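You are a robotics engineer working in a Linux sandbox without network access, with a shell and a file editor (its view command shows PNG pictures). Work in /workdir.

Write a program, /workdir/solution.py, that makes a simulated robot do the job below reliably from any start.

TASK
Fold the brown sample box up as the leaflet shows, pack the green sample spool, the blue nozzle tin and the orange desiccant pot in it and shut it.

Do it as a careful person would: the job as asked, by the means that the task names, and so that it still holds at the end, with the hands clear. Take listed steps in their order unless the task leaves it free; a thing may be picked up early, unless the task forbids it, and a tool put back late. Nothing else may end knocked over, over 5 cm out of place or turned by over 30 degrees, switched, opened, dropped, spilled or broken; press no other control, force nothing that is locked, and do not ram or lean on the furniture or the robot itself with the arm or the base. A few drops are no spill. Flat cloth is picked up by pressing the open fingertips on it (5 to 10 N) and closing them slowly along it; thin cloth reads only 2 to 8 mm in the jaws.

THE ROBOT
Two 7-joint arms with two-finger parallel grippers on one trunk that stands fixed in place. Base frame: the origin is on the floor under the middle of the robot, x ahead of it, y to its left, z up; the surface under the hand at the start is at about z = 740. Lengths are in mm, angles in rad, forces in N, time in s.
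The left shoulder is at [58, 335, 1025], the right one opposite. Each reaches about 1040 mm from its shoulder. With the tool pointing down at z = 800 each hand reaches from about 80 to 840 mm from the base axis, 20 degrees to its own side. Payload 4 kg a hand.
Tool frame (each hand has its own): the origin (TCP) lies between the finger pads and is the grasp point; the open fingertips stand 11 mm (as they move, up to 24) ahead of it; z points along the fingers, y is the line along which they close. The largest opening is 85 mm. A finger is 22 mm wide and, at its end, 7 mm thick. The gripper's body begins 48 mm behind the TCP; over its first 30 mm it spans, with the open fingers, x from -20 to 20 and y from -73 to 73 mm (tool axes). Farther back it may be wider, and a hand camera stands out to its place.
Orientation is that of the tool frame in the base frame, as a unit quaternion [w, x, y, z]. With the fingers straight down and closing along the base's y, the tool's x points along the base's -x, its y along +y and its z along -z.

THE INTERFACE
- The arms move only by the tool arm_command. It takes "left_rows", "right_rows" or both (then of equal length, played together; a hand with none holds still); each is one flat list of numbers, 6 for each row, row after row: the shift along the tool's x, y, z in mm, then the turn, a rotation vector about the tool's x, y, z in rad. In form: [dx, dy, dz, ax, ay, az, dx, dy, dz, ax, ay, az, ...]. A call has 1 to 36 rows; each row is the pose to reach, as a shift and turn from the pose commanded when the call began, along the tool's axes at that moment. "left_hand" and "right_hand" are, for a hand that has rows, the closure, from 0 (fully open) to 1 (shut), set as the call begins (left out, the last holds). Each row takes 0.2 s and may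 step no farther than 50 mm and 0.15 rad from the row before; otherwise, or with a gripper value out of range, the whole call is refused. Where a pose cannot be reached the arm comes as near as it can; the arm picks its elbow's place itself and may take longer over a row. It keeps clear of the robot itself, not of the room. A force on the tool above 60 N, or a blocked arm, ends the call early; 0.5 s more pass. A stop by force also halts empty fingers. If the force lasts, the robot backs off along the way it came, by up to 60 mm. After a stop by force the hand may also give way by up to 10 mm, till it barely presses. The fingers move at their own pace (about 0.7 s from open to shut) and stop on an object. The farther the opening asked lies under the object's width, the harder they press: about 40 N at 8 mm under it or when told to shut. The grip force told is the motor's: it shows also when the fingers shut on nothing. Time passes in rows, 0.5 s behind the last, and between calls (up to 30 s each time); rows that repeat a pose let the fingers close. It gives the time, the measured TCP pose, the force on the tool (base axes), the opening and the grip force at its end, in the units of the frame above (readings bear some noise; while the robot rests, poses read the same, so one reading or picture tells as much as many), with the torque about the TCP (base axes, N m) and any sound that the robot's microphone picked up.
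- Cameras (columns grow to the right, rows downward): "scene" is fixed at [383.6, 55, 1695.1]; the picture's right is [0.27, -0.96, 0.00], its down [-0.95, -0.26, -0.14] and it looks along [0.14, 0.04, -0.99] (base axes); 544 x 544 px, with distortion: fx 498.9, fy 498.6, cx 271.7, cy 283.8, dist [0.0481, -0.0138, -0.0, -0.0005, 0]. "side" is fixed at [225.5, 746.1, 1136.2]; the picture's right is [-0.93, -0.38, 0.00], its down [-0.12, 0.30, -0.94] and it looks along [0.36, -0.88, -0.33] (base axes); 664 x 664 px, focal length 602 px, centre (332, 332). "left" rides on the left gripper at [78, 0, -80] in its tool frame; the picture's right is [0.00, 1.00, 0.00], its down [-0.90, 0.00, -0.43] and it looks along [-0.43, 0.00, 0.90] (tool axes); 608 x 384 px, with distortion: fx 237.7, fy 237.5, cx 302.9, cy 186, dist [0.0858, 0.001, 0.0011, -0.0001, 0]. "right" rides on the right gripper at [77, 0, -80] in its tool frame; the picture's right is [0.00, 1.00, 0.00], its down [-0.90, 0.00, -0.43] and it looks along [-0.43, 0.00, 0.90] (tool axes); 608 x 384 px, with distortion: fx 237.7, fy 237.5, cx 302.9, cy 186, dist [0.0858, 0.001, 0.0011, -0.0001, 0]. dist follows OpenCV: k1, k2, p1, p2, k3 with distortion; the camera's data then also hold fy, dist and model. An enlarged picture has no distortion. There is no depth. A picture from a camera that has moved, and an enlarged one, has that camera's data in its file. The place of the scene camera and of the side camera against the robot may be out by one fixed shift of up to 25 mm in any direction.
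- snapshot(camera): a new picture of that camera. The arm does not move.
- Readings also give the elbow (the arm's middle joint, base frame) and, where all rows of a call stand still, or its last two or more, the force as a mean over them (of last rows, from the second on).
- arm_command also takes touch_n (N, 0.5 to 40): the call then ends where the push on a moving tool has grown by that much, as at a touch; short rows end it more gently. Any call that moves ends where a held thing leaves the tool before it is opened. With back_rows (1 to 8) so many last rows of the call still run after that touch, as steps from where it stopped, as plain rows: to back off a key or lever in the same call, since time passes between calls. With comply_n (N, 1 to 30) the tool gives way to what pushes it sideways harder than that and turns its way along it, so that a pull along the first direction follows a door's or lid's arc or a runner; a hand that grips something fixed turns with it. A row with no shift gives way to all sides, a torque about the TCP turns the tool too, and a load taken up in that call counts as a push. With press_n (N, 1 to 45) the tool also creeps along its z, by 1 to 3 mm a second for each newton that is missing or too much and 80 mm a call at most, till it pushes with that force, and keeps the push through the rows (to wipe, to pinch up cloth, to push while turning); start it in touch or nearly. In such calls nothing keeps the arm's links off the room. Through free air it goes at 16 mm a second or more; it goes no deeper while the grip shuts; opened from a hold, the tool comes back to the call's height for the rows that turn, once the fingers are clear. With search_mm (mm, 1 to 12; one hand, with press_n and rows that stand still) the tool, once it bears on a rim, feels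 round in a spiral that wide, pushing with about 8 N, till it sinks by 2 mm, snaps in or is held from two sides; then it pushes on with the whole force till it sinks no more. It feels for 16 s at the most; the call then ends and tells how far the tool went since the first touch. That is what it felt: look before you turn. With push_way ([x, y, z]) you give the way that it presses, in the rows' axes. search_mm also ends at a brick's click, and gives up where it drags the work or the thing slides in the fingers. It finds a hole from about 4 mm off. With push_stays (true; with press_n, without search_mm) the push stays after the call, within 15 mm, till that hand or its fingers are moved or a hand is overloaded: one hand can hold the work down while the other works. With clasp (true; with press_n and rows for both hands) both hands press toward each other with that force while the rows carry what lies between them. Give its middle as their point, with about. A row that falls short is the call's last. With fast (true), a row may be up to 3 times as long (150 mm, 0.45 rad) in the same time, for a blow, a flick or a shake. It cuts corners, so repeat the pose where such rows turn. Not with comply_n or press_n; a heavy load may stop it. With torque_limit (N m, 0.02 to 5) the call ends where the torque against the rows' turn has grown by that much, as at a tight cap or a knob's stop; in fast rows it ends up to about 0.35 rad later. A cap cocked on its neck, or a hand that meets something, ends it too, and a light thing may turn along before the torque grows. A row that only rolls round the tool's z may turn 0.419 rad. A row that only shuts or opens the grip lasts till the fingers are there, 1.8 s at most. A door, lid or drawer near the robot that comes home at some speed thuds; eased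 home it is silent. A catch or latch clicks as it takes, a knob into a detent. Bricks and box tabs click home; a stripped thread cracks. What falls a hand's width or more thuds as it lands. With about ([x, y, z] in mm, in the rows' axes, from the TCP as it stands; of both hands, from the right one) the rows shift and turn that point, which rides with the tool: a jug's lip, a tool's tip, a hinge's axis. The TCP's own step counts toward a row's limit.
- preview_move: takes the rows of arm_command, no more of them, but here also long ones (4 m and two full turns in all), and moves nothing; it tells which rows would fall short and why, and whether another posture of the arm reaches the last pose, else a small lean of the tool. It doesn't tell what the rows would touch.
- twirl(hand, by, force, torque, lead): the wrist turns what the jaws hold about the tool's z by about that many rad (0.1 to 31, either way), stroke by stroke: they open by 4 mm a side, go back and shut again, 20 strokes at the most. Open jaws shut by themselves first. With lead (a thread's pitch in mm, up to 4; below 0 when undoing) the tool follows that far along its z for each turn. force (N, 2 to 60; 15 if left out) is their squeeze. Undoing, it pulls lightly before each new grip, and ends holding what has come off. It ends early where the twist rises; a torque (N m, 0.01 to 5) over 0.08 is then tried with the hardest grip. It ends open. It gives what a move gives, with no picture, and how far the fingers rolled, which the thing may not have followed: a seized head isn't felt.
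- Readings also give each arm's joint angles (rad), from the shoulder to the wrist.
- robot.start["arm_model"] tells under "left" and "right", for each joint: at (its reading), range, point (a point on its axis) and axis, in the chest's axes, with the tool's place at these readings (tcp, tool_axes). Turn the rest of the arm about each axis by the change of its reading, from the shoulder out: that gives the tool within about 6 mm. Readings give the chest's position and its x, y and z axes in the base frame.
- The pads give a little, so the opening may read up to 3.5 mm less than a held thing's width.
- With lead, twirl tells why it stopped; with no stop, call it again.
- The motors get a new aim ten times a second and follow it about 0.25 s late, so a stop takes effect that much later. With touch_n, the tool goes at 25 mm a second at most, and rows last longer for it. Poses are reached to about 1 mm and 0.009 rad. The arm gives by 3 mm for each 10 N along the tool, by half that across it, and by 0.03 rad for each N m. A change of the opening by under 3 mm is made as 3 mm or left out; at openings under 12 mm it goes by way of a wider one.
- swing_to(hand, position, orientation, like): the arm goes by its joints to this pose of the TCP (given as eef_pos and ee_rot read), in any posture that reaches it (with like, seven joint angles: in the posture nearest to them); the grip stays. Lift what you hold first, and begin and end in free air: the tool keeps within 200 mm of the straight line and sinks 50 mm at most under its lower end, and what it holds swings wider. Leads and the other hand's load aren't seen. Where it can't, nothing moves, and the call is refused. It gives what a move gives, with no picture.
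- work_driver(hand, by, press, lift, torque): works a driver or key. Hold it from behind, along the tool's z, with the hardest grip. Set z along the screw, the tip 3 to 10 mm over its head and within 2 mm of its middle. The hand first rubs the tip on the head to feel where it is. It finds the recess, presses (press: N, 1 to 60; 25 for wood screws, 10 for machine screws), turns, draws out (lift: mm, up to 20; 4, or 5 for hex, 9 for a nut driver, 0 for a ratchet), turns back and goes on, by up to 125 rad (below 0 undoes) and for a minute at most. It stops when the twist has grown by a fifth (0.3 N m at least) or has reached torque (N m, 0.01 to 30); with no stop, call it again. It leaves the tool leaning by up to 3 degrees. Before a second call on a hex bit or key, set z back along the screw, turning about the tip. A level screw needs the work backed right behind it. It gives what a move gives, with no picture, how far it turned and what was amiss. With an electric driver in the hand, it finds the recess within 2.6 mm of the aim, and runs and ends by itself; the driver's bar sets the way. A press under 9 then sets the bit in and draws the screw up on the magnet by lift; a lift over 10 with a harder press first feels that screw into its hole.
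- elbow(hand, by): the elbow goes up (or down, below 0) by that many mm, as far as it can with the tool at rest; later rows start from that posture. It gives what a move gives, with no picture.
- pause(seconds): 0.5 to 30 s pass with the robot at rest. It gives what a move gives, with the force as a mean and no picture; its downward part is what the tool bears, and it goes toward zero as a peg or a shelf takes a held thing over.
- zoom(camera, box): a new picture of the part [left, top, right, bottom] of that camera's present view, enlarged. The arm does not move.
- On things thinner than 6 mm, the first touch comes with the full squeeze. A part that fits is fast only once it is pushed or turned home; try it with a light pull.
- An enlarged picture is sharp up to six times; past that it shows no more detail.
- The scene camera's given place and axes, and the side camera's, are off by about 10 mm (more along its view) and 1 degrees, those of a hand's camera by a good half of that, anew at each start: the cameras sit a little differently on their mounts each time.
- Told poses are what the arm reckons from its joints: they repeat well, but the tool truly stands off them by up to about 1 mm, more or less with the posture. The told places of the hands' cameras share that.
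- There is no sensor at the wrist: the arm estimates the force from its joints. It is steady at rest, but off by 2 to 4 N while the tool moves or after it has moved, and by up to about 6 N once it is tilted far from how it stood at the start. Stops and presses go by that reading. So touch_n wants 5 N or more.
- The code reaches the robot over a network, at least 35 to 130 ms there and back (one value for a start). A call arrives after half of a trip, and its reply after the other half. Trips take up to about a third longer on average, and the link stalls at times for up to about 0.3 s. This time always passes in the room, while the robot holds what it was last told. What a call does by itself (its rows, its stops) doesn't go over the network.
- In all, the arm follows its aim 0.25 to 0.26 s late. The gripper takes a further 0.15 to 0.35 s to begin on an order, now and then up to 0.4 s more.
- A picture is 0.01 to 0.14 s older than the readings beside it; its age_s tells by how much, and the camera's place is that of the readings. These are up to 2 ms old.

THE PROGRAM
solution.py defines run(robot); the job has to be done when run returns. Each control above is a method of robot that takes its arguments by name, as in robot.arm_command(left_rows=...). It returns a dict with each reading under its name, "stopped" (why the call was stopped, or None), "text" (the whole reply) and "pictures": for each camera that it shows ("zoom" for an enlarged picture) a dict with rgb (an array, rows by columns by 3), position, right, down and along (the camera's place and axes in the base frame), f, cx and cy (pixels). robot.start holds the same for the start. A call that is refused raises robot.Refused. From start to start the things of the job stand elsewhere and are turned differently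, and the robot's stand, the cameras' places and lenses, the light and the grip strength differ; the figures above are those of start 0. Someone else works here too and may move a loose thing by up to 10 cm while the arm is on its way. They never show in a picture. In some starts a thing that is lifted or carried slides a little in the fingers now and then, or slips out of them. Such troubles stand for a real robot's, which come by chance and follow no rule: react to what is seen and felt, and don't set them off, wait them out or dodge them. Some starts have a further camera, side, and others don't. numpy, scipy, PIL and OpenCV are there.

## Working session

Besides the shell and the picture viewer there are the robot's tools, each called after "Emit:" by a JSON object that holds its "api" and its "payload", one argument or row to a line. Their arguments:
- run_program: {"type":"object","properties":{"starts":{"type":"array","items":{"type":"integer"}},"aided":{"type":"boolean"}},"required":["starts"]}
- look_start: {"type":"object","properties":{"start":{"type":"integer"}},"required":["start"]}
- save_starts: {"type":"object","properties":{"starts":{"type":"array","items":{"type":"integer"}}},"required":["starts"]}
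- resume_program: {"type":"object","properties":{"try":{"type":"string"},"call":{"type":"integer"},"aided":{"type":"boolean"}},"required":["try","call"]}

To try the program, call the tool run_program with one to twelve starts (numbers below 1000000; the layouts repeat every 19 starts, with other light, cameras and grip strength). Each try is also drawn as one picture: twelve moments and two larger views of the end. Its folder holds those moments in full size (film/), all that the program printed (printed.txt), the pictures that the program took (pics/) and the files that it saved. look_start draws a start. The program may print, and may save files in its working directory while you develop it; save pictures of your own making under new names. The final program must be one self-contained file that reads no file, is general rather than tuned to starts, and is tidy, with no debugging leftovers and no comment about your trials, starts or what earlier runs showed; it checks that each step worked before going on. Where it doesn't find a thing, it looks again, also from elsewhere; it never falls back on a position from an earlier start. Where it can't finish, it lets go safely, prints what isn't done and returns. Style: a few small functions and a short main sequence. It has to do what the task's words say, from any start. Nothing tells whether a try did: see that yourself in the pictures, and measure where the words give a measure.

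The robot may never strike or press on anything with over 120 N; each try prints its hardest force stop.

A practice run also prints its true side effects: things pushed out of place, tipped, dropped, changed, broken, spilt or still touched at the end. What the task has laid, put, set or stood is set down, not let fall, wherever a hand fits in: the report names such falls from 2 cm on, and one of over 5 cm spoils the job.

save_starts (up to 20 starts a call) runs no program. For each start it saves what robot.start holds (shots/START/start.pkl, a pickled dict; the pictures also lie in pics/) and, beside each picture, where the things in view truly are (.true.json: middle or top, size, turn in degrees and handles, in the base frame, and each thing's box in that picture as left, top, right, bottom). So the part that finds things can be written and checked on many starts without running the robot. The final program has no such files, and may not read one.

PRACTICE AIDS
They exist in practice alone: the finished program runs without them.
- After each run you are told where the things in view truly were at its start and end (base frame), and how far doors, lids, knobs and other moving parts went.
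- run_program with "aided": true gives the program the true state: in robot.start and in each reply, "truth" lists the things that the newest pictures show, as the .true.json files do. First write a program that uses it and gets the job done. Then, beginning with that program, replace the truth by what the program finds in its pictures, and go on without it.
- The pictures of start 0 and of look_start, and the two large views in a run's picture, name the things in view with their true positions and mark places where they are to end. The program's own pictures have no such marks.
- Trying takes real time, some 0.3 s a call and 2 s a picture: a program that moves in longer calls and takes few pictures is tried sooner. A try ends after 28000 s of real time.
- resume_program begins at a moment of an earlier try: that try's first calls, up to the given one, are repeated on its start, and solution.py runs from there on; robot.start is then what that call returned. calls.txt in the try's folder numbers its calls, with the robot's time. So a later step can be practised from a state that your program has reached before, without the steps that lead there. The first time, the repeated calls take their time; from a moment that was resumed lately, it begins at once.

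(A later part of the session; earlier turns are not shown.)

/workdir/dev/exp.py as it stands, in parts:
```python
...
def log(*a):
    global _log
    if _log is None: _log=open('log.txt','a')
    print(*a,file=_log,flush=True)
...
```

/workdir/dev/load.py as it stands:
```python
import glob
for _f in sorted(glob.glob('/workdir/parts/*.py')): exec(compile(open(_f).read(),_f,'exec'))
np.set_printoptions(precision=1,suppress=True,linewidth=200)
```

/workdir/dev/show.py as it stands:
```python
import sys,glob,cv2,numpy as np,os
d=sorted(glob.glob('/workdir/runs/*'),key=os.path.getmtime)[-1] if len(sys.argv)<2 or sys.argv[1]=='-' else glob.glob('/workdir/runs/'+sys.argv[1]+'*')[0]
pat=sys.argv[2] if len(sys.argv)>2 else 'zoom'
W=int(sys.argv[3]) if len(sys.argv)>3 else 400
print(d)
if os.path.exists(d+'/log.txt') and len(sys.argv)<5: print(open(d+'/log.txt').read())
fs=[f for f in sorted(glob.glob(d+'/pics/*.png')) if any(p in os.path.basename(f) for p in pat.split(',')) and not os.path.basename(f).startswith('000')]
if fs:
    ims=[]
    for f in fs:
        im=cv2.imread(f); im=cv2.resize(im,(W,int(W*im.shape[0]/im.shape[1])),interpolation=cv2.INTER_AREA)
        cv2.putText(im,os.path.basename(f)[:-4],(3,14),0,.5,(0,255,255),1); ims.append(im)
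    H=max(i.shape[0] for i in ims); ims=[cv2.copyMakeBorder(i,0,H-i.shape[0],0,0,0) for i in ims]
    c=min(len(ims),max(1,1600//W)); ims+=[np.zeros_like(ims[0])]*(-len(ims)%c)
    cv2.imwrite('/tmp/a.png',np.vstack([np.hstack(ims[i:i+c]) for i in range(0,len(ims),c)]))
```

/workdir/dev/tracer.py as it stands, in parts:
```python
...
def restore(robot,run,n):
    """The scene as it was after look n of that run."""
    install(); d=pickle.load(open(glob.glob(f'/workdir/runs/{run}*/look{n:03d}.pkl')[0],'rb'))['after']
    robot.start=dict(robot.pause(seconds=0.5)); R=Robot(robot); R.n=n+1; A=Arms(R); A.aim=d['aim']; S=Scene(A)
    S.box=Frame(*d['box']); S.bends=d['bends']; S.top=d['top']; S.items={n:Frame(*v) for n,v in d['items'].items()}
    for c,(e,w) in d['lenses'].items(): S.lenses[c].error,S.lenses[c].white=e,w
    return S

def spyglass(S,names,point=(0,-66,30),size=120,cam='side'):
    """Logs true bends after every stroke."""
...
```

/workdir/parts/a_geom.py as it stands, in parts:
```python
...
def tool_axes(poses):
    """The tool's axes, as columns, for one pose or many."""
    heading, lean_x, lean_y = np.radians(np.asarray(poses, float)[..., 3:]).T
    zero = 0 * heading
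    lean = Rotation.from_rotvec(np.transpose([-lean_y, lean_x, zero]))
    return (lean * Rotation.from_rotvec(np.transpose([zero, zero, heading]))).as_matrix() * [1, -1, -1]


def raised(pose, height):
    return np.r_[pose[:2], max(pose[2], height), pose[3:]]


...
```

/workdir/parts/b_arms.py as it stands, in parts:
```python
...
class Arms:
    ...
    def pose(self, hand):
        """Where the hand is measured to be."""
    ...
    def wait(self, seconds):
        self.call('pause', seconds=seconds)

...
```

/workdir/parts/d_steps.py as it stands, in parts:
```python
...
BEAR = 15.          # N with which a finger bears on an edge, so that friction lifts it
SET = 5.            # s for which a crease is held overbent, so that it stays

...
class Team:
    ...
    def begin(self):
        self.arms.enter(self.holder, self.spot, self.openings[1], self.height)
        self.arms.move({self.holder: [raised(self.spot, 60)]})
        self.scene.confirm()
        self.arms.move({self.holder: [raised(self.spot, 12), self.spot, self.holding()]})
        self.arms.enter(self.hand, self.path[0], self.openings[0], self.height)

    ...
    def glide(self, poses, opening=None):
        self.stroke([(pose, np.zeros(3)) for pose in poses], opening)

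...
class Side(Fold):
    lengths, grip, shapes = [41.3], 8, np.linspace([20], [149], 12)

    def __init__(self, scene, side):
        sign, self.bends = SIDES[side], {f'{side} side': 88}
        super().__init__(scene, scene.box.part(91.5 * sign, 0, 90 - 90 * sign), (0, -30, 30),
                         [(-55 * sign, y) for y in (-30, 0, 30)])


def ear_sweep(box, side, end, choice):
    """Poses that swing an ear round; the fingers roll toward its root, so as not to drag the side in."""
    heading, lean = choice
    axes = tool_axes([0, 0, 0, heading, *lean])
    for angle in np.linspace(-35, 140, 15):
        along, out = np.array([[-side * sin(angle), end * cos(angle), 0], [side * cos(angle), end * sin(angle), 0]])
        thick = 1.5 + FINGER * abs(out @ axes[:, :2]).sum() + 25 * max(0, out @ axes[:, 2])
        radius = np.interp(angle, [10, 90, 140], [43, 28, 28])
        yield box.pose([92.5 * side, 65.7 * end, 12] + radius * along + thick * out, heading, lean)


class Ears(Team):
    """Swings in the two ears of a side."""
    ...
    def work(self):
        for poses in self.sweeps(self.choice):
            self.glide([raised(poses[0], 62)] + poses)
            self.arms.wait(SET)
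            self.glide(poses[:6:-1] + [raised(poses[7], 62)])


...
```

View /workdir/runs/068_start24/film.png

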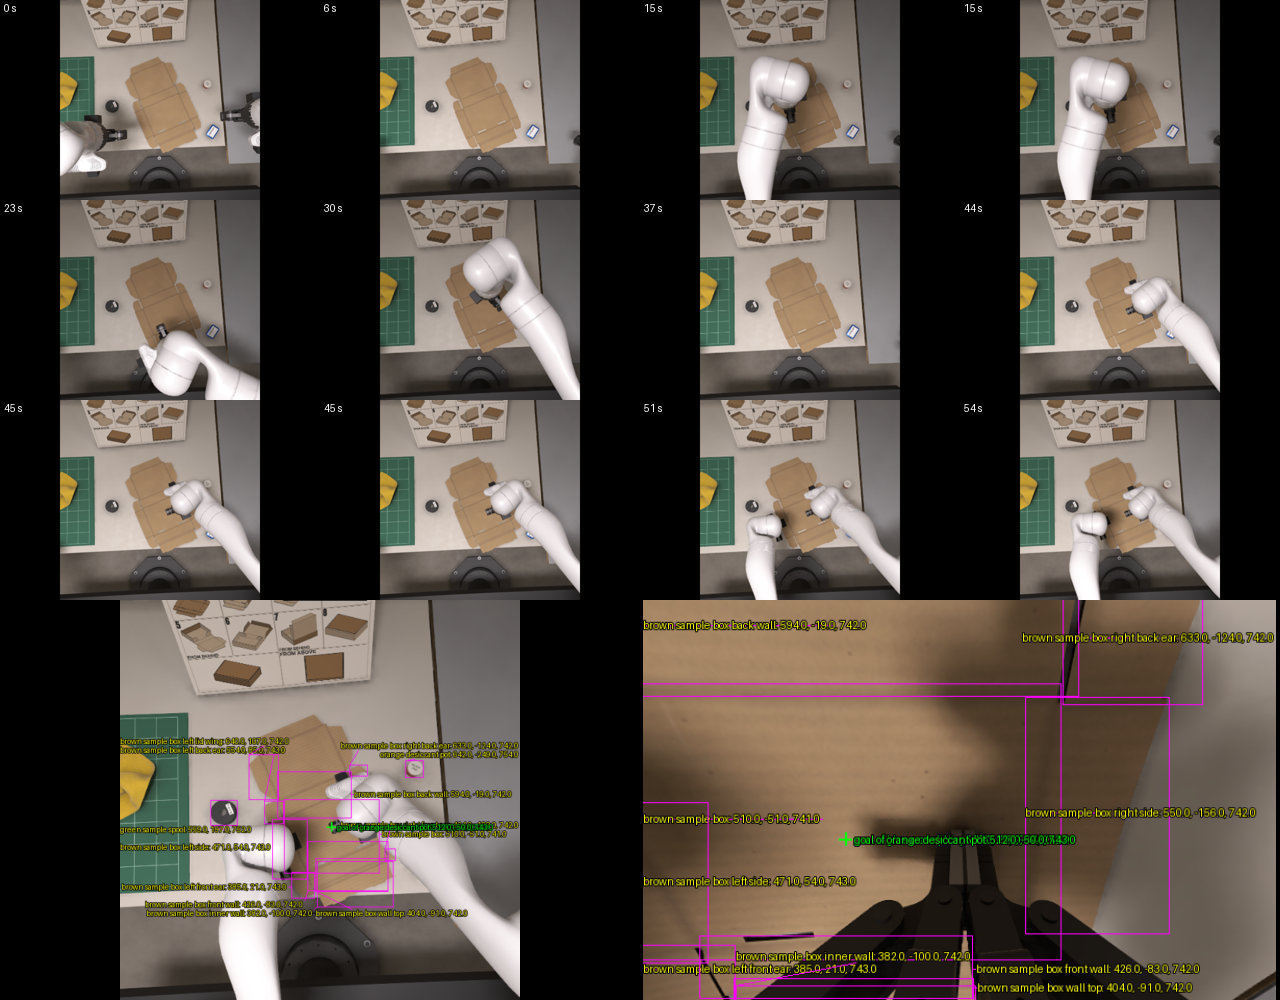

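View /tmp/a.png

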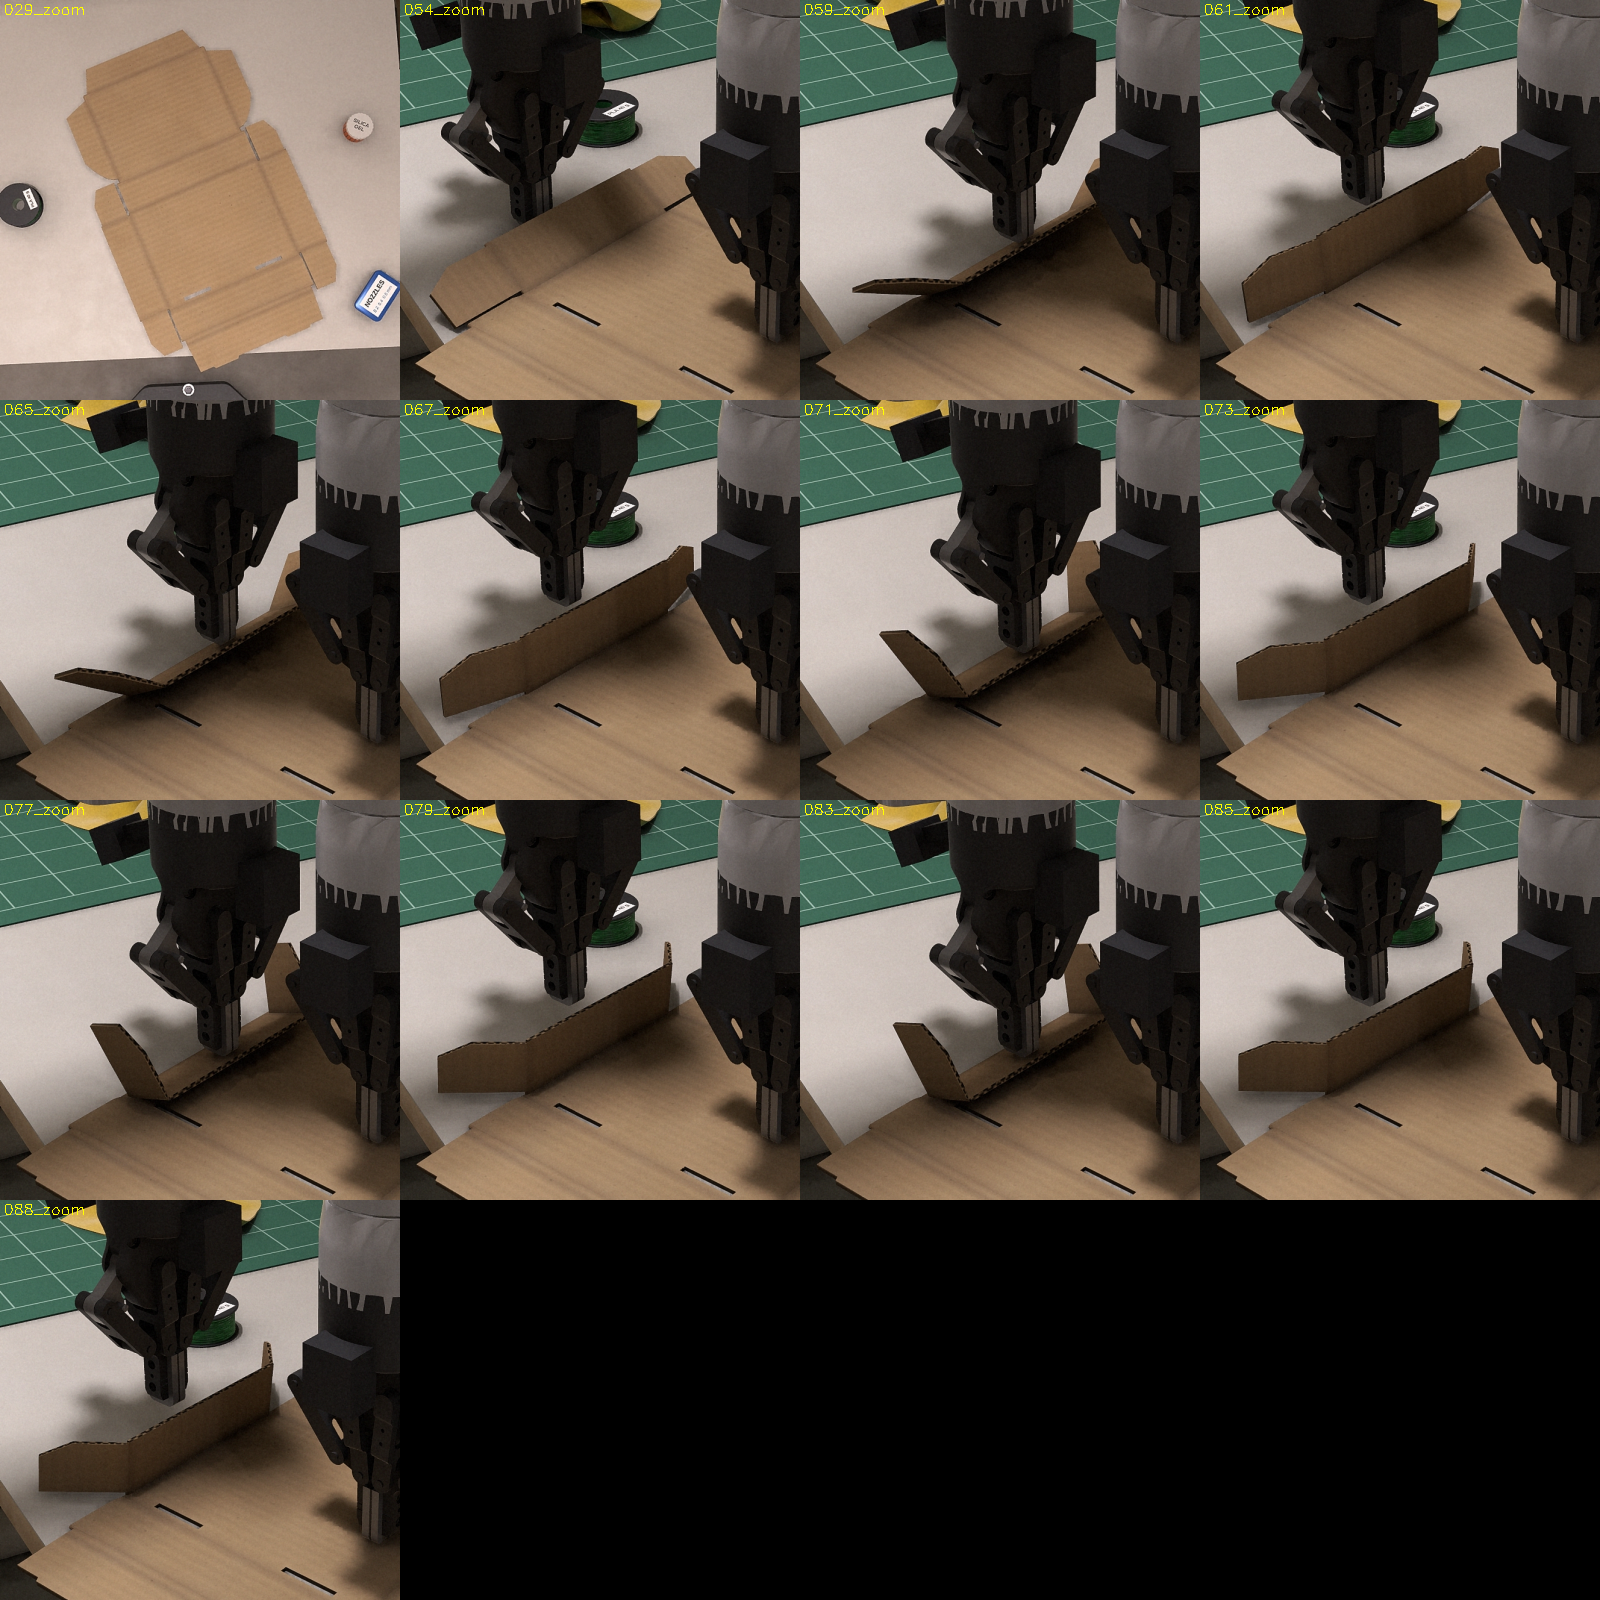

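```bash
cd /workdir
cat > solution.py <<'EOF'
import sys; sys.path.insert(0,'/workdir/dev')
from tracer import *
def run(robot):
    S=restore(robot,'065',60); A=S.arms
    lk=spyglass(S,['left side','left front ear','left back ear'],(-80,0,20),130)
    T=Ears(S,'left'); log(T.hand,T.choice); T.begin()
    for poses in T.sweeps(T.choice):
        T.glide([raised(poses[0], 62)] + poses[:4])
        for i in range(4,15,2): T.glide(poses[i-1:i+1])
        A.wait(5); lk('held')
        T.glide(poses[:6:-1] + [raised(poses[7], 62)])
    T.end()
EOF
```

```text
(no output)
```

Emit:
{"api": "resume_program", "payload": {
  "try": "065_start24",
  "call": 60,
  "aided": true
}}

```text
start 24: the program ran to its end; ended at 184 s after 48 calls; force stops 0; side effects: none; picture: runs/070_start24/film.png
truly, at the start (base frame, mm): brown sample box middle [512.0, -54.0, 741.0], turned -69.0 degrees; green sample spool middle [559.0, 197.0, 752.0], turned 22.0 degrees; brown sample box inside top [513.0, -53.0, 743.0], turned -69.0 degrees; blue nozzle tin middle [422.0, -258.0, 750.0], turned -37.0 degrees; orange desiccant pot middle [642.0, -249.0, 754.0], turned -116.0 degrees; brown sample box right front ear middle [466.0, -191.0, 741.0], turned to -0.0 degrees (shut 90.0, open 0.0); brown sample box left side middle [472.0, 51.0, 741.0], turned to 0.0 degrees (shut 90.0, open 0.0); brown sample box left back ear middle [555.0, 82.0, 741.0], turned to 0.0 degrees (shut 90.0, open 0.0); brown sample box left front ear middle [387.0, 19.0, 741.0], turned to -0.0 degrees (shut 90.0, open 0.0); brown sample box right side middle [551.0, -159.0, 741.0], turned to 0.0 degrees (shut 90.0, open 0.0); brown sample box wall top middle [405.0, -94.0, 741.0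], turned to -0.0 degrees (shut 90.0, open 0.0); brown sample box front wall middle [428.0, -86.0, 741.0], turned to -0.0 degrees (shut 90.0, open 0.0); brown sample box inner wall middle [383.0, -102.0, 741.0], turned to -0.0 degrees (shut 90.0, open 0.0); brown sample box left lid wing middle [641.0, 104.0, 741.0], turned to 0.0 degrees (shut 90.0, open 0.0); brown sample box right back ear middle [634.0, -127.0, 741.0], turned to 0.0 degrees (shut 90.0, open 0.0); brown sample box back wall middle [596.0, -22.0, 741.0], turned to -0.0 degrees (shut 90.0, open 0.0)
truly, at the end (base frame, mm): brown sample box middle [512.0, -54.0, 741.0], turned -69.0 degrees; green sample spool middle [559.0, 197.0, 752.0], turned 22.0 degrees; brown sample box inside top [513.0, -53.0, 743.0], turned -69.0 degrees; blue nozzle tin middle [422.0, -258.0, 750.0], turned -37.0 degrees; orange desiccant pot middle [642.0, -249.0, 754.0], turned -116.0 degrees; brown sample box right front ear middle [461.0, -178.0, 761.0], turned to -11.9 degrees (shut 90.0, open 0.0); yellow cloth middle [613.0, 479.0, 758.0], its own corners [[541.0, 550.0, 743.0], [611.0, 472.0, 743.0], [738.0, 434.0, 743.0], [544.0, 466.0, 743.0]], 25% lying open; brown sample box inner wall middle [383.0, -102.0, 742.0], turned to -0.0 degrees (shut 90.0, open 0.0); brown sample box wall top middle [405.0, -94.0, 742.0], turned to -0.0 degrees (shut 90.0, open 0.0); brown sample box right side middle [544.0, -141.0, 762.0], turned to 84.7 degrees (shut 90.0, open 0.0); brown sample box front wall middle [427.0, -85.0, 742.0], turned to 0.1 degrees (shut 90.0, open 0.0); brown sample box left side middle [478.0, 35.0, 762.0], turned to 80.8 degrees (shut 90.0, open 0.0); brown sample box left front ear middle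 [419.0, -13.0, 766.0], turned to 75.2 degrees (shut 90.0, open 0.0); brown sample box right back ear middle [629.0, -115.0, 761.0], turned to -11.8 degrees (shut 90.0, open 0.0); brown sample box left back ear middle [552.0, 38.0, 765.0], turned to 78.9 degrees (shut 90.0, open 0.0)
truly, parts that move: brown sample box right front ear turns from 90 (shut) to 0 (open) degrees: -0 at the start, -27.9 to -0 on the way, -11.9 at the end; brown sample box left side turns from 90 (shut) to 0 (open) degrees: 0 at the start, 0 to 146.6 on the way, 80.8 at the end; brown sample box left back ear turns from 90 (shut) to 0 (open) degrees: 0 at the start, -28.1 to 136.8 on the way, 78.9 at the end; brown sample box left front ear turns from 90 (shut) to 0 (open) degrees: -0 at the start, -28.2 to 130.5 on the way, 75.2 at the end; brown sample box right side turns from 90 (shut) to 0 (open) degrees: 0 at the start, 0 to 146.4 on the way, 84.7 at the end; brown sample box wall top turns from 90 (shut) to 0 (open) degrees: -0 at the start, -0 to -0 on the way, -0 at the end; brown sample box front wall turns from 90 (shut) to 0 (open) degrees: -0 at the start, -0 to 0.1 on the way, 0.1 at the end; brown sample box inner wall turns from 90 (shut) to 0 (open) degrees: -0 at the start, -0 to -0 on the way, -0 at the end
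```

```bash
cd /workdir; python3 dev/show.py - zoom 320; tail -5 $(ls -dt runs/* | head -1)/printed.txt
```

```text
/workdir/runs/070_start24
left (90, (0, 0))
    t144  LS=86 LFE=7 LBE=-12 l [-0.8 -1.4  0.1] w0 r [-0.2  6.9 16.6] w0
    t145  LS=88 LFE=15 LBE=-12 l [-0.8 -0.4  0.3] w0 r [-0.2  6.9 16.6] w0
    t146  LS=91 LFE=35 LBE=-12 l [-0.4 -1.   0.2] w0 r [-0.2  6.9 16.6] w0
    t147  LS=91 LFE=58 LBE=-12 l [-0.1 -0.7  0.2] w0 r [-0.2  6.9 16.6] w0
    t148  LS=90 LFE=87 LBE=-12 l [-0.3 -0.9 -0.1] w0 r [-0.2  6.9 16.6] w0
    t150  LS=89 LFE=106 LBE=-12 l [-0.5 -1.2  0.1] w0 r [-0.2  6.9 16.6] w0
    t150  LS=85 LFE=130 LBE=-12 l [ 0.5 -0.7  0.6] w0 r [-0.2  6.9 16.6] w0
    t156 held LS=84 LFE=130 LBE=-12 l [ 0.3 -0.8  0.5] w0 r [-0.2  6.9 16.6] w0
    t160  LS=82 LFE=75 LBE=-12 l [-0.1  0.2 -0.3] w0 r [-0.2  7.  16.6] w0
    t162  LS=85 LFE=75 LBE=9 l [-0.6 -1.  -0.4] w0 r [-0.2  7.  16.6] w0
    t163  LS=90 LFE=75 LBE=16 l [ 0.2 -0.2 -0.6] w0 r [-0.2  7.  16.6] w0
    t164  LS=90 LFE=75 LBE=39 l [ 0.  -0.9 -0.5] w0 r [-0.2  7.  16.6] w0
    t165  LS=90 LFE=75 LBE=63 l [-0.2 -0.1 -0.8] w0 r [-0.2  7.  16.6] w0
    t166  LS=88 LFE=75 LBE=93 l [-0.1 -0.5 -0.9] w0 r [-0.2  7.  16.6] w0
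    t167  LS=88 LFE=75 LBE=113 l [ 0.5 -0.3 -0.7] w0 r [-0.2  7.  16.6] w0
    t168  LS=83 LFE=75 LBE=137 l [-0.2 -0.7 -0.7] w0 r [-0.2  7.  16.6] w0
    t174 held LS=83 LFE=75 LBE=136 l [-0.  -0.6 -0.4] w0 r [-0.2  7.  16.6] w0
    t177  LS=81 LFE=75 LBE=79 l [ 0.   0.1 -0.6] w0 r [-0.2  7.  16.6] w0
```

```bash
cd /workdir
python3 - <<'EOF'
import re
p='parts/d_steps.py'; s=open(p).read()
s=s.replace("lengths, grip, shapes = [41.3], 8, np.linspace([20], [149], 12)","lengths, grip, force, shapes = [41.3], 8, 10, np.linspace([20], [153], 12)")
s=s.replace("SET = 5. ","SET = 6. ")
s=s.replace("np.linspace(-35, 140, 15)","np.linspace(-55, 155, 15)")
s=s.replace("self.glide(poses[:6:-1] + [raised(poses[7], 62)])","self.glide(poses[:7:-1] + [raised(poses[8], 62)])")
open(p,'w').write(s)
EOF
cat > solution.py <<'EOF'
import sys; sys.path.insert(0,'/workdir/dev')
from tracer import traced as run
EOF
```

```text
(no output)
```

Emit:
{"api": "run_program", "payload": {
  "starts": [24,1],
  "aided": true
}}

```text
start 24: the program ran to its end; ended at 182 s after 95 calls; force stops 0; side effects: none; picture: runs/071_start24/film.png
truly, at the start (base frame, mm): brown sample box middle [512.0, -54.0, 741.0], turned -69.0 degrees; green sample spool middle [559.0, 197.0, 752.0], turned 22.0 degrees; brown sample box inside top [513.0, -53.0, 743.0], turned -69.0 degrees; blue nozzle tin middle [422.0, -258.0, 750.0], turned -37.0 degrees; orange desiccant pot middle [642.0, -249.0, 754.0], turned -116.0 degrees; brown sample box right front ear middle [466.0, -191.0, 741.0], turned to -0.0 degrees (shut 90.0, open 0.0); brown sample box left side middle [472.0, 51.0, 741.0], turned to 0.0 degrees (shut 90.0, open 0.0); brown sample box left back ear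 middle [555.0, 82.0, 741.0], turned to 0.0 degrees (shut 90.0, open 0.0); brown sample box left front ear middle [387.0, 19.0, 741.0], turned to -0.0 degrees (shut 90.0, open 0.0); brown sample box right side middle [551.0, -159.0, 741.0], turned to 0.0 degrees (shut 90.0, open 0.0); brown sample box wall top middle [405.0, -94.0, 741.0], turned to -0.0 degrees (shut 90.0, open 0.0); brown sample box front wall middle [428.0, -86.0, 741.0], turned to -0.0 degrees (shut 90.0, open 0.0); brown sample box inner wall middle [383.0, -102.0, 741.0], turned to -0.0 degrees (shut 90.0, open 0.0); brown sample box left lid wing middle [641.0, 104.0, 741.0], turned to 0.0 degrees (shut 90.0, open 0.0); brown sample box right back ear middle [634.0, -127.0, 741.0], turned to 0.0 degrees (shut 90.0, open 0.0); brown sample box back wall middle [596.0, -22.0, 741.0], turned to -0.0 degrees (shut 90.0, open 0.0)
truly, at the end (base frame, mm): brown sample box middle [511.0, -54.0, 741.0], turned -69.0 degrees; green sample spool middle [559.0, 197.0, 752.0], turned 22.0 degrees; brown sample box inside top [513.0, -54.0, 743.0], turned -69.0 degrees; blue nozzle tin middle [422.0, -258.0, 750.0], turned -37.0 degrees; orange desiccant pot middle [642.0, -249.0, 754.0], turned -116.0 degrees; brown sample box right front ear middle [465.0, -191.0, 742.0], turned to 0.0 degrees (shut 90.0, open 0.0); yellow cloth middle [613.0, 479.0, 758.0], its own corners [[541.0, 550.0, 743.0], [611.0, 472.0, 743.0], [738.0, 434.0, 743.0], [544.0, 466.0, 743.0]], 25% lying open; brown sample box inner wall middle [383.0, -103.0, 742.0], turned to -0.0 degrees (shut 90.0, open 0.0); brown sample box wall top middle [405.0, -94.0, 742.0], turned to -0.0 degrees (shut 90.0, open 0.0); brown sample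 box right side middle [551.0, -159.0, 742.0], turned to 0.2 degrees (shut 90.0, open 0.0); brown sample box front wall middle [427.0, -86.0, 742.0], turned to 0.0 degrees (shut 90.0, open 0.0); brown sample box left back ear middle [554.0, 73.0, 763.0], turned to -35.7 degrees (shut 90.0, open 0.0); planet carrier middle [669.0, -596.0, 758.0], turned -81.0 degrees; brown sample box left front ear middle [393.0, 14.0, 763.0], turned to -35.7 degrees (shut 90.0, open 0.0); brown sample box left side middle [479.0, 30.0, 762.0], turned to 93.3 degrees (shut 90.0, open 0.0); brown sample box right back ear middle [634.0, -128.0, 742.0], turned to 0.2 degrees (shut 90.0, open 0.0)
truly, parts that move: brown sample box right front ear turns from 90 (shut) to 0 (open) degrees: -0 at the start, -0 to -0 on the way, 0 at the end; brown sample box left side turns from 90 (shut) to 0 (open) degrees: 0 at the start, 0 to 156.1 on the way, 93.3 at the end; brown sample box left back ear turns from 90 (shut) to 0 (open) degrees: 0 at the start, -64.3 to 0.1 on the way, -35.7 at the end; brown sample box left front ear turns from 90 (shut) to 0 (open) degrees: -0 at the start, -64.4 to -0 on the way, -35.7 at the end; brown sample box right side turns from 90 (shut) to 0 (open) degrees: 0 at the start, 0 to 0.2 on the way, 0.2 at the end; brown sample box wall top turns from 90 (shut) to 0 (open) degrees: -0 at the start, -0 to -0 on the way, -0 at the end; brown sample box front wall turns from 90 (shut) to 0 (open) degrees: -0 at the start, -0 to -0 on the way, 0 at the end; brown sample box inner wall turns from 90 (shut) to 0 (open) degrees: -0 at the start, -0 to -0 on the way, -0 at the end

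start 1: the program ran to its end; ended at 473 s after 247 calls; force stops 0; side effects: none; picture: runs/071_start1/film.png
truly, at the start (base frame, mm): brown sample box middle [498.0, 44.0, 741.0], turned -94.0 degrees; green sample spool middle [534.0, 223.0, 752.0], turned 136.0 degrees; brown sample box inside top [499.0, 44.0, 743.0], turned -94.0 degrees; blue nozzle tin middle [514.0, -198.0, 750.0], turned -149.0 degrees; orange desiccant pot middle [360.0, -187.0, 754.0], turned -66.0 degrees; brown sample box left side middle [506.0, 156.0, 741.0], turned to 0.0 degrees (shut 90.0, open 0.0); brown sample box left back ear middle [595.0, 149.0, 741.0], turned to 0.0 degrees (shut 90.0, open 0.0); brown sample box left front ear middle [415.0, 163.0, 741.0], turned to -0.0 degrees (shut 90.0, open 0.0); brown sample box right side middle [489.0, -68.0, 741.0], turned to 0.0 degrees (shut 90.0, open 0.0); brown sample box right back ear middle [578.0, -74.0, 741.0], turned to 0.0 degrees (shut 90.0, open 0.0); brown sample box right front ear middle [398.0, -60.0, 741.0], turned to -0.0 degrees (shut 90.0, open 0.0); brown sample box front wall middle [408.0, 51.0, 741.0], turned to -0.0 degrees (shut 90.0, open 0.0); brown sample box back wall middle [587.0, 37.0, 741.0], turned to -0.0 degrees (shut 90.0, open 0.0); brown sample box left lid wing middle [682.0, 132.0, 741.0], turned to 0.0 degrees (shut 90.0, open 0.0); brown sample box wall top middle [384.0, 53.0, 741.0], turned to -0.0 degrees (shut 90.0, open 0.0); brown sample box inner wall middle [361.0, 55.0, 741.0], turned to 0.0 degrees (shut 90.0, open 0.0)
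truly, at the end (base frame, mm): brown sample box middle [500.0, 46.0, 742.0], turned -93.0 degrees; green sample spool middle [534.0, 223.0, 752.0], turned 136.0 degrees; brown sample box inside top [502.0, 46.0, 743.0], turned -93.0 degrees; blue nozzle tin middle [514.0, -198.0, 750.0], turned -149.0 degrees; orange desiccant pot middle [360.0, -187.0, 754.0], turned -66.0 degrees; yellow cloth middle [563.0, 529.0, 758.0], its own corners [[491.0, 599.0, 743.0], [561.0, 522.0, 743.0], [688.0, 484.0, 743.0], [494.0, 516.0, 743.0]], 25% lying open; brown sample box left front ear middle [438.0, 116.0, 762.0], turned to 89.5 degrees (shut 90.0, open 0.0); brown sample box left side middle [506.0, 137.0, 762.0], turned to 89.8 degrees (shut 90.0, open 0.0); planet carrier middle [619.0, -546.0, 758.0], turned -81.0 degrees; brown sample box wall top middle [434.0, 50.0, 782.0], turned to 95.2 degrees (shut 90.0, open 0.0); ring gear middle [579.0, -672.0, 754.0], turned -108.0 degrees; brown sample box front wall middle [431.0, 50.0, 762.0], turned to 89.4 degrees (shut 90.0, open 0.0); brown sample box inner wall middle [438.0, 50.0, 762.0], turned to 85.3 degrees (shut 90.0, open 0.0); brown sample box left back ear middle [572.0, 110.0, 762.0], turned to 84.5 degrees (shut 90.0, open 0.0); brown sample box right side middle [495.0, -45.0, 762.0], turned to 91.0 degrees (shut 90.0, open 0.0); brown sample box right front ear middle [431.0, -16.0, 762.0], turned to 89.5 degrees (shut 90.0, open 0.0)
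truly, parts that move: brown sample box left side turns from 90 (shut) to 0 (open) degrees: 0 at the start, 0 to 149.3 on the way, 89.8 at the end; brown sample box left back ear turns from 90 (shut) to 0 (open) degrees: 0 at the start, -39.6 to 145.2 on the way, 84.5 at the end; brown sample box left front ear turns from 90 (shut) to 0 (open) degrees: -0 at the start, -39.6 to 145.7 on the way, 89.5 at the end; brown sample box right side turns from 90 (shut) to 0 (open) degrees: 0 at the start, 0 to 155 on the way, 91 at the end; brown sample box right back ear turns from 90 (shut) to 0 (open) degrees: 0 at the start, -60.3 to 149.4 on the way, 87.2 at the end; brown sample box right front ear turns from 90 (shut) to 0 (open) degrees: -0 at the start, -60.4 to 149.1 on the way, 89.5 at the end; brown sample box front wall turns from 90 (shut) to 0 (open) degrees: -0 at the start, -0.1 to 93.4 on the way, 89.4 at the end; brown sample box back wall turns from 90 (shut) to 0 (open) degrees: -0 at the start, -0.5 to 0.4 on the way, -0 at the end
```

```bash
cd /workdir; for d in $(ls -d runs/071*); do echo $d; cat $d/log.txt; done
```

```text
runs/071_start1
  look t34 #22 box [498.1  45.7 -94.5] err [-1.7 -0.  -0.5]   tin off [2.1 4.7]
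Side  left 11 (30, 0, (0, 12))
  look t98 #53 box [497.6  45.7 -94.4] err [-2.7  0.5 -0.4] LS=87~91 LBE=-18 LFE=-18  tin off [2.1 4.7]
Side  right 8 (0, 0, (0, 0))
  look t140 #74 box [497.5  46.2 -94.4] err [-2.2  0.4 -0.4] RS=90~91 RFE=-30  tin off [2.1 4.7]
Ears  left 10 (180, array([-10.,   0.]))
  look t187 #92 box [497.5  46.  -94.4] err [-2.   0.3 -0.4] LS=78 LBE=85~88 LFE=85~88 RBE=-30  tin off [2.1 4.7]
Ears  right 10 (90, (0, 0))
  look t233 #110 box [497.5  45.4 -94.2] err [-1.4  0.4 -0.2] RS=82 RBE=-30~88 RFE=87~88  tin off [2.1 4.7]
Front  left 14 (0, 0, (0, 0))
  look t282 #133 box [499.5  45.7 -94.6] err [-1.7  0.3  0.4] RBE=88 fw=50~49 top=21~27 iw=6~1  tin off [2.1 4.7]
Lock  right 21 (35, 90, 10)
   t309 #146 stopped in row 3 (right hand): the held thing left the tool; the comma
   t310 #147 stopped in row 1 (right hand): the held thing left the tool; the comma
   t313 #149 stopped in row 3 (right hand): the held thing left the tool; the comma
   t321 #154  heard: click, click
  look t330 #160 box [499.3  45.5 -94.1] err [-1.5  0.2 -0.1] LS=90 LFE=90 RS=91 fw=89~111 top=94~84 iw=85~96  tin off [2.1 4.7]
  NOT DONE
Lock  right 21 (35, 90, 10)
  ! Lock: the tabs do not click
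  look t377 #189 box [499.4  46.3 -93.8] err [-1.3  0.3  0.2] fw=89~114 top=95~84 iw=85~96  tin off [2.1 4.7]
  NOT DONE
Lock  right 21 (35, 90, 10)
  ! Lock: the tabs do not click
  look t426 #218 box [500.3  46.5 -93.8] err [-1.5  0.2  0.2] fw=89~114 top=95~84 iw=85~96  tin off [2.1 4.7]
  NOT DONE
Lock  right 21 (35, 90, 10)
  ! Lock: the tabs do not click
  look t473 #247 box [500.6  47.2 -93.3] err [-1.2  0.5 -0.3] fw=89~114 top=95~84 iw=85~96  tin off [2.1 4.7]
  NOT DONE
  ! Not done: step "Lock " keeps failing
runs/071_start24
  look t36 #22 box [511.1 -54.6 -69.2] err [ 0.2 -1.  -0.2] 
Side  left 9 (0, 0, (0, 0))
  look t91 #47 box [511.1 -54.6 -69.2] err [ 0.3 -1.1 -0.2] LS=88~112 LBE=-25 LFE=-25
  NOT DONE
Side  left 9 (0, 0, (0, 0))
  look t123 #63 box [511.  -54.8 -69.3] err [ 0.7 -0.3 -0.3] LS=92~112 LBE=-33 LFE=-33
  NOT DONE
Side  left 9 (0, 0, (0, 0))
  look t153 #79 box [510.9 -54.7 -69.3] err [ 0.6 -0.4 -0.3] LS=93~109
  NOT DONE
Side  left 9 (0, 0, (0, 0))
  look t182 #95 box [510.7 -54.8 -69.3] err [ 0.6 -0.6 -0.3] LS=93~112
  NOT DONE
  ! Not done: step "Side left" keeps failing
```

```bash
cd /workdir
cat > solution.py <<'EOF'
import sys; sys.path.insert(0,'/workdir/dev')
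from tracer import *
def run(robot):
    S=restore(robot,'071_start1',110); A=S.arms
    lk=spyglass(S,['left side','left front ear','left back ear'],(-80,0,20),130,'scene')
    T=Ears(S,'left'); log(T.hand,T.choice); T.begin()
    h,l=T.choice; ax=tool_axes([0,0,0,h,*l]); th=1.5+abs(ax[0,:2])@[11,7.5]
    P=lambda x,z: S.box.pose([-(91.5+th+x),0,z],h,l)
    T.glide([P(18,62),P(18,30)])
    for x in (0,-3,-6):
        T.glide([P(x,30)]*3); A.wait(2); T.glide([P(18,30)])
    for poses in T.sweeps(T.choice):
        T.glide([raised(A.aim[T.hand],62),raised(poses[8], 62)] + poses[8:])
        for i in (13,12,11,10,9,8): T.glide([poses[i]])
        T.glide([raised(poses[8], 62)]); break
    T.end()
EOF
```

```text
(no output)
```

Emit:
{"api": "resume_program", "payload": {
  "try": "071_start1",
  "call": 110,
  "aided": true
}}

```text
start 1: the program ran to its end; ended at 278 s after 45 calls; force stops 0; side effects: none; picture: runs/072_start1/film.png
truly, at the start (base frame, mm): brown sample box middle [498.0, 44.0, 741.0], turned -94.0 degrees; green sample spool middle [534.0, 223.0, 752.0], turned 136.0 degrees; brown sample box inside top [499.0, 44.0, 743.0], turned -94.0 degrees; blue nozzle tin middle [514.0, -198.0, 750.0], turned -149.0 degrees; orange desiccant pot middle [360.0, -187.0, 754.0], turned -66.0 degrees; brown sample box left side middle [506.0, 156.0, 741.0], turned to 0.0 degrees (shut 90.0, open 0.0); brown sample box left back ear middle [595.0, 149.0, 741.0], turned to 0.0 degrees (shut 90.0, open 0.0); brown sample box left front ear middle [415.0, 163.0, 741.0], turned to -0.0 degrees (shut 90.0, open 0.0); brown sample box right side middle [489.0, -68.0, 741.0], turned to 0.0 degrees (shut 90.0, open 0.0); brown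 sample box right back ear middle [578.0, -74.0, 741.0], turned to 0.0 degrees (shut 90.0, open 0.0); brown sample box right front ear middle [398.0, -60.0, 741.0], turned to -0.0 degrees (shut 90.0, open 0.0); brown sample box front wall middle [408.0, 51.0, 741.0], turned to -0.0 degrees (shut 90.0, open 0.0); brown sample box back wall middle [587.0, 37.0, 741.0], turned to -0.0 degrees (shut 90.0, open 0.0); brown sample box left lid wing middle [682.0, 132.0, 741.0], turned to 0.0 degrees (shut 90.0, open 0.0); brown sample box wall top middle [384.0, 53.0, 741.0], turned to -0.0 degrees (shut 90.0, open 0.0); brown sample box inner wall middle [361.0, 55.0, 741.0], turned to 0.0 degrees (shut 90.0, open 0.0)
truly, at the end (base frame, mm): brown sample box middle [497.0, 44.0, 741.0], turned -94.0 degrees; green sample spool middle [534.0, 223.0, 752.0], turned 136.0 degrees; brown sample box inside top [499.0, 44.0, 743.0], turned -94.0 degrees; blue nozzle tin middle [514.0, -198.0, 750.0], turned -149.0 degrees; orange desiccant pot middle [360.0, -187.0, 754.0], turned -66.0 degrees; yellow cloth middle [563.0, 529.0, 758.0], its own corners [[491.0, 599.0, 743.0], [561.0, 522.0, 743.0], [688.0, 484.0, 743.0], [494.0, 516.0, 743.0]], 25% lying open; brown sample box left front ear middle [435.0, 120.0, 767.0], turned to 85.7 degrees (shut 90.0, open 0.0); brown sample box left side middle [504.0, 140.0, 762.0], turned to 77.7 degrees (shut 90.0, open 0.0); planet carrier middle [619.0, -546.0, 758.0], turned -81.0 degrees; ring gear middle [579.0, -672.0, 754.0], turned -108.0 degrees; brown sample box inner wall middle [360.0, 55.0, 742.0], turned to -0.0 degrees (shut 90.0, open 0.0); brown sample box wall top middle [384.0, 53.0, 742.0], turned to -0.0 degrees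 (shut 90.0, open 0.0); brown sample box left back ear middle [570.0, 112.0, 766.0], turned to 84.6 degrees (shut 90.0, open 0.0); brown sample box front wall middle [408.0, 51.0, 742.0], turned to 0.1 degrees (shut 90.0, open 0.0); brown sample box right side middle [490.0, -50.0, 762.0], turned to 81.6 degrees (shut 90.0, open 0.0); brown sample box right front ear middle [425.0, -20.0, 765.0], turned to 86.6 degrees (shut 90.0, open 0.0)
truly, parts that move: brown sample box left side turns from 90 (shut) to 0 (open) degrees: 0 at the start, 0 to 149.3 on the way, 77.7 at the end; brown sample box left back ear turns from 90 (shut) to 0 (open) degrees: 0 at the start, -39.6 to 145.2 on the way, 84.6 at the end; brown sample box left front ear turns from 90 (shut) to 0 (open) degrees: -0 at the start, -39.6 to 147.1 on the way, 85.7 at the end; brown sample box right side turns from 90 (shut) to 0 (open) degrees: 0 at the start, 0 to 155 on the way, 81.6 at the end; brown sample box right back ear turns from 90 (shut) to 0 (open) degrees: 0 at the start, -60.3 to 149.4 on the way, 87.5 at the end; brown sample box right front ear turns from 90 (shut) to 0 (open) degrees: -0 at the start, -60.4 to 149.1 on the way, 86.6 at the end; brown sample box front wall turns from 90 (shut) to 0 (open) degrees: -0 at the start, -0 to 0.1 on the way, 0.1 at the end; brown sample box back wall turns from 90 (shut) to 0 (open) degrees: -0 at the start, -0 to 0.2 on the way, 0.1 at the end
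```

```bash
cd /workdir; python3 dev/show.py - zoom 320; tail -5 $(ls -dt runs/* | head -1)/printed.txt
```

```text
/workdir/runs/072_start1
left (180, array([-10.,   0.]))
    t246  LS=78 LFE=85 LBE=85 l [-0.2 -0.1  0.3] w0 r [-3.9  5.7 17.6] w0
    t247  LS=89 LFE=85 LBE=85 l [ 0.1 -0.1  0.4] w0 r [-3.9  5.7 17.6] w0
    t250  LS=87 LFE=85 LBE=85 l [ 0.3 -0.3 -0. ] w0 r [-3.9  5.6 17.6] w0
    t252  LS=92 LFE=85 LBE=85 l [-0.8 -0.3  0.7] w0 r [-3.9  5.7 17.6] w0
    t255  LS=87 LFE=85 LBE=85 l [ 0.  -0.7  0.2] w0 r [-3.9  5.7 17.6] w0
    t257  LS=92 LFE=85 LBE=85 l [-3.6 -0.6  1.2] w0 r [-3.7  5.7 17.6] w0
    t260  LS=87 LFE=85 LBE=85 l [-0.1 -0.1  0.8] w0 r [-3.6  5.7 17.6] w0
    t263  LS=82 LFE=147 LBE=85 l [-0.   0.3  0.3] w0 r [-3.6  5.7 17.6] w0
    t264  LS=78 LFE=130 LBE=85 l [-0.4 -1.   1. ] w0 r [-3.6  5.7 17.6] w0
    t265  LS=78 LFE=118 LBE=85 l [ 0.3 -0.3  0.1] w0 r [-3.6  5.7 17.6] w0
    t266  LS=78 LFE=108 LBE=85 l [-0.5  0.2  0.5] w0 r [-3.6  5.7 17.6] w0
    t267  LS=78 LFE=97 LBE=85 l [ 0.3 -0.2  0.9] w0 r [-3.6  5.7 17.6] w0
    t268  LS=78 LFE=86 LBE=85 l [ 0.4 -0.1  0.4] w0 r [-3.6  5.7 17.6] w0
    t268  LS=78 LFE=86 LBE=85 l [ 0.4 -0.6  0.6] w0 r [-3.6  5.7 17.6] w0
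    t270  LS=78 LFE=86 LBE=85 l [-0.3  0.1 -0.4] w0 r [-3.6  5.7 17.6] w0
```

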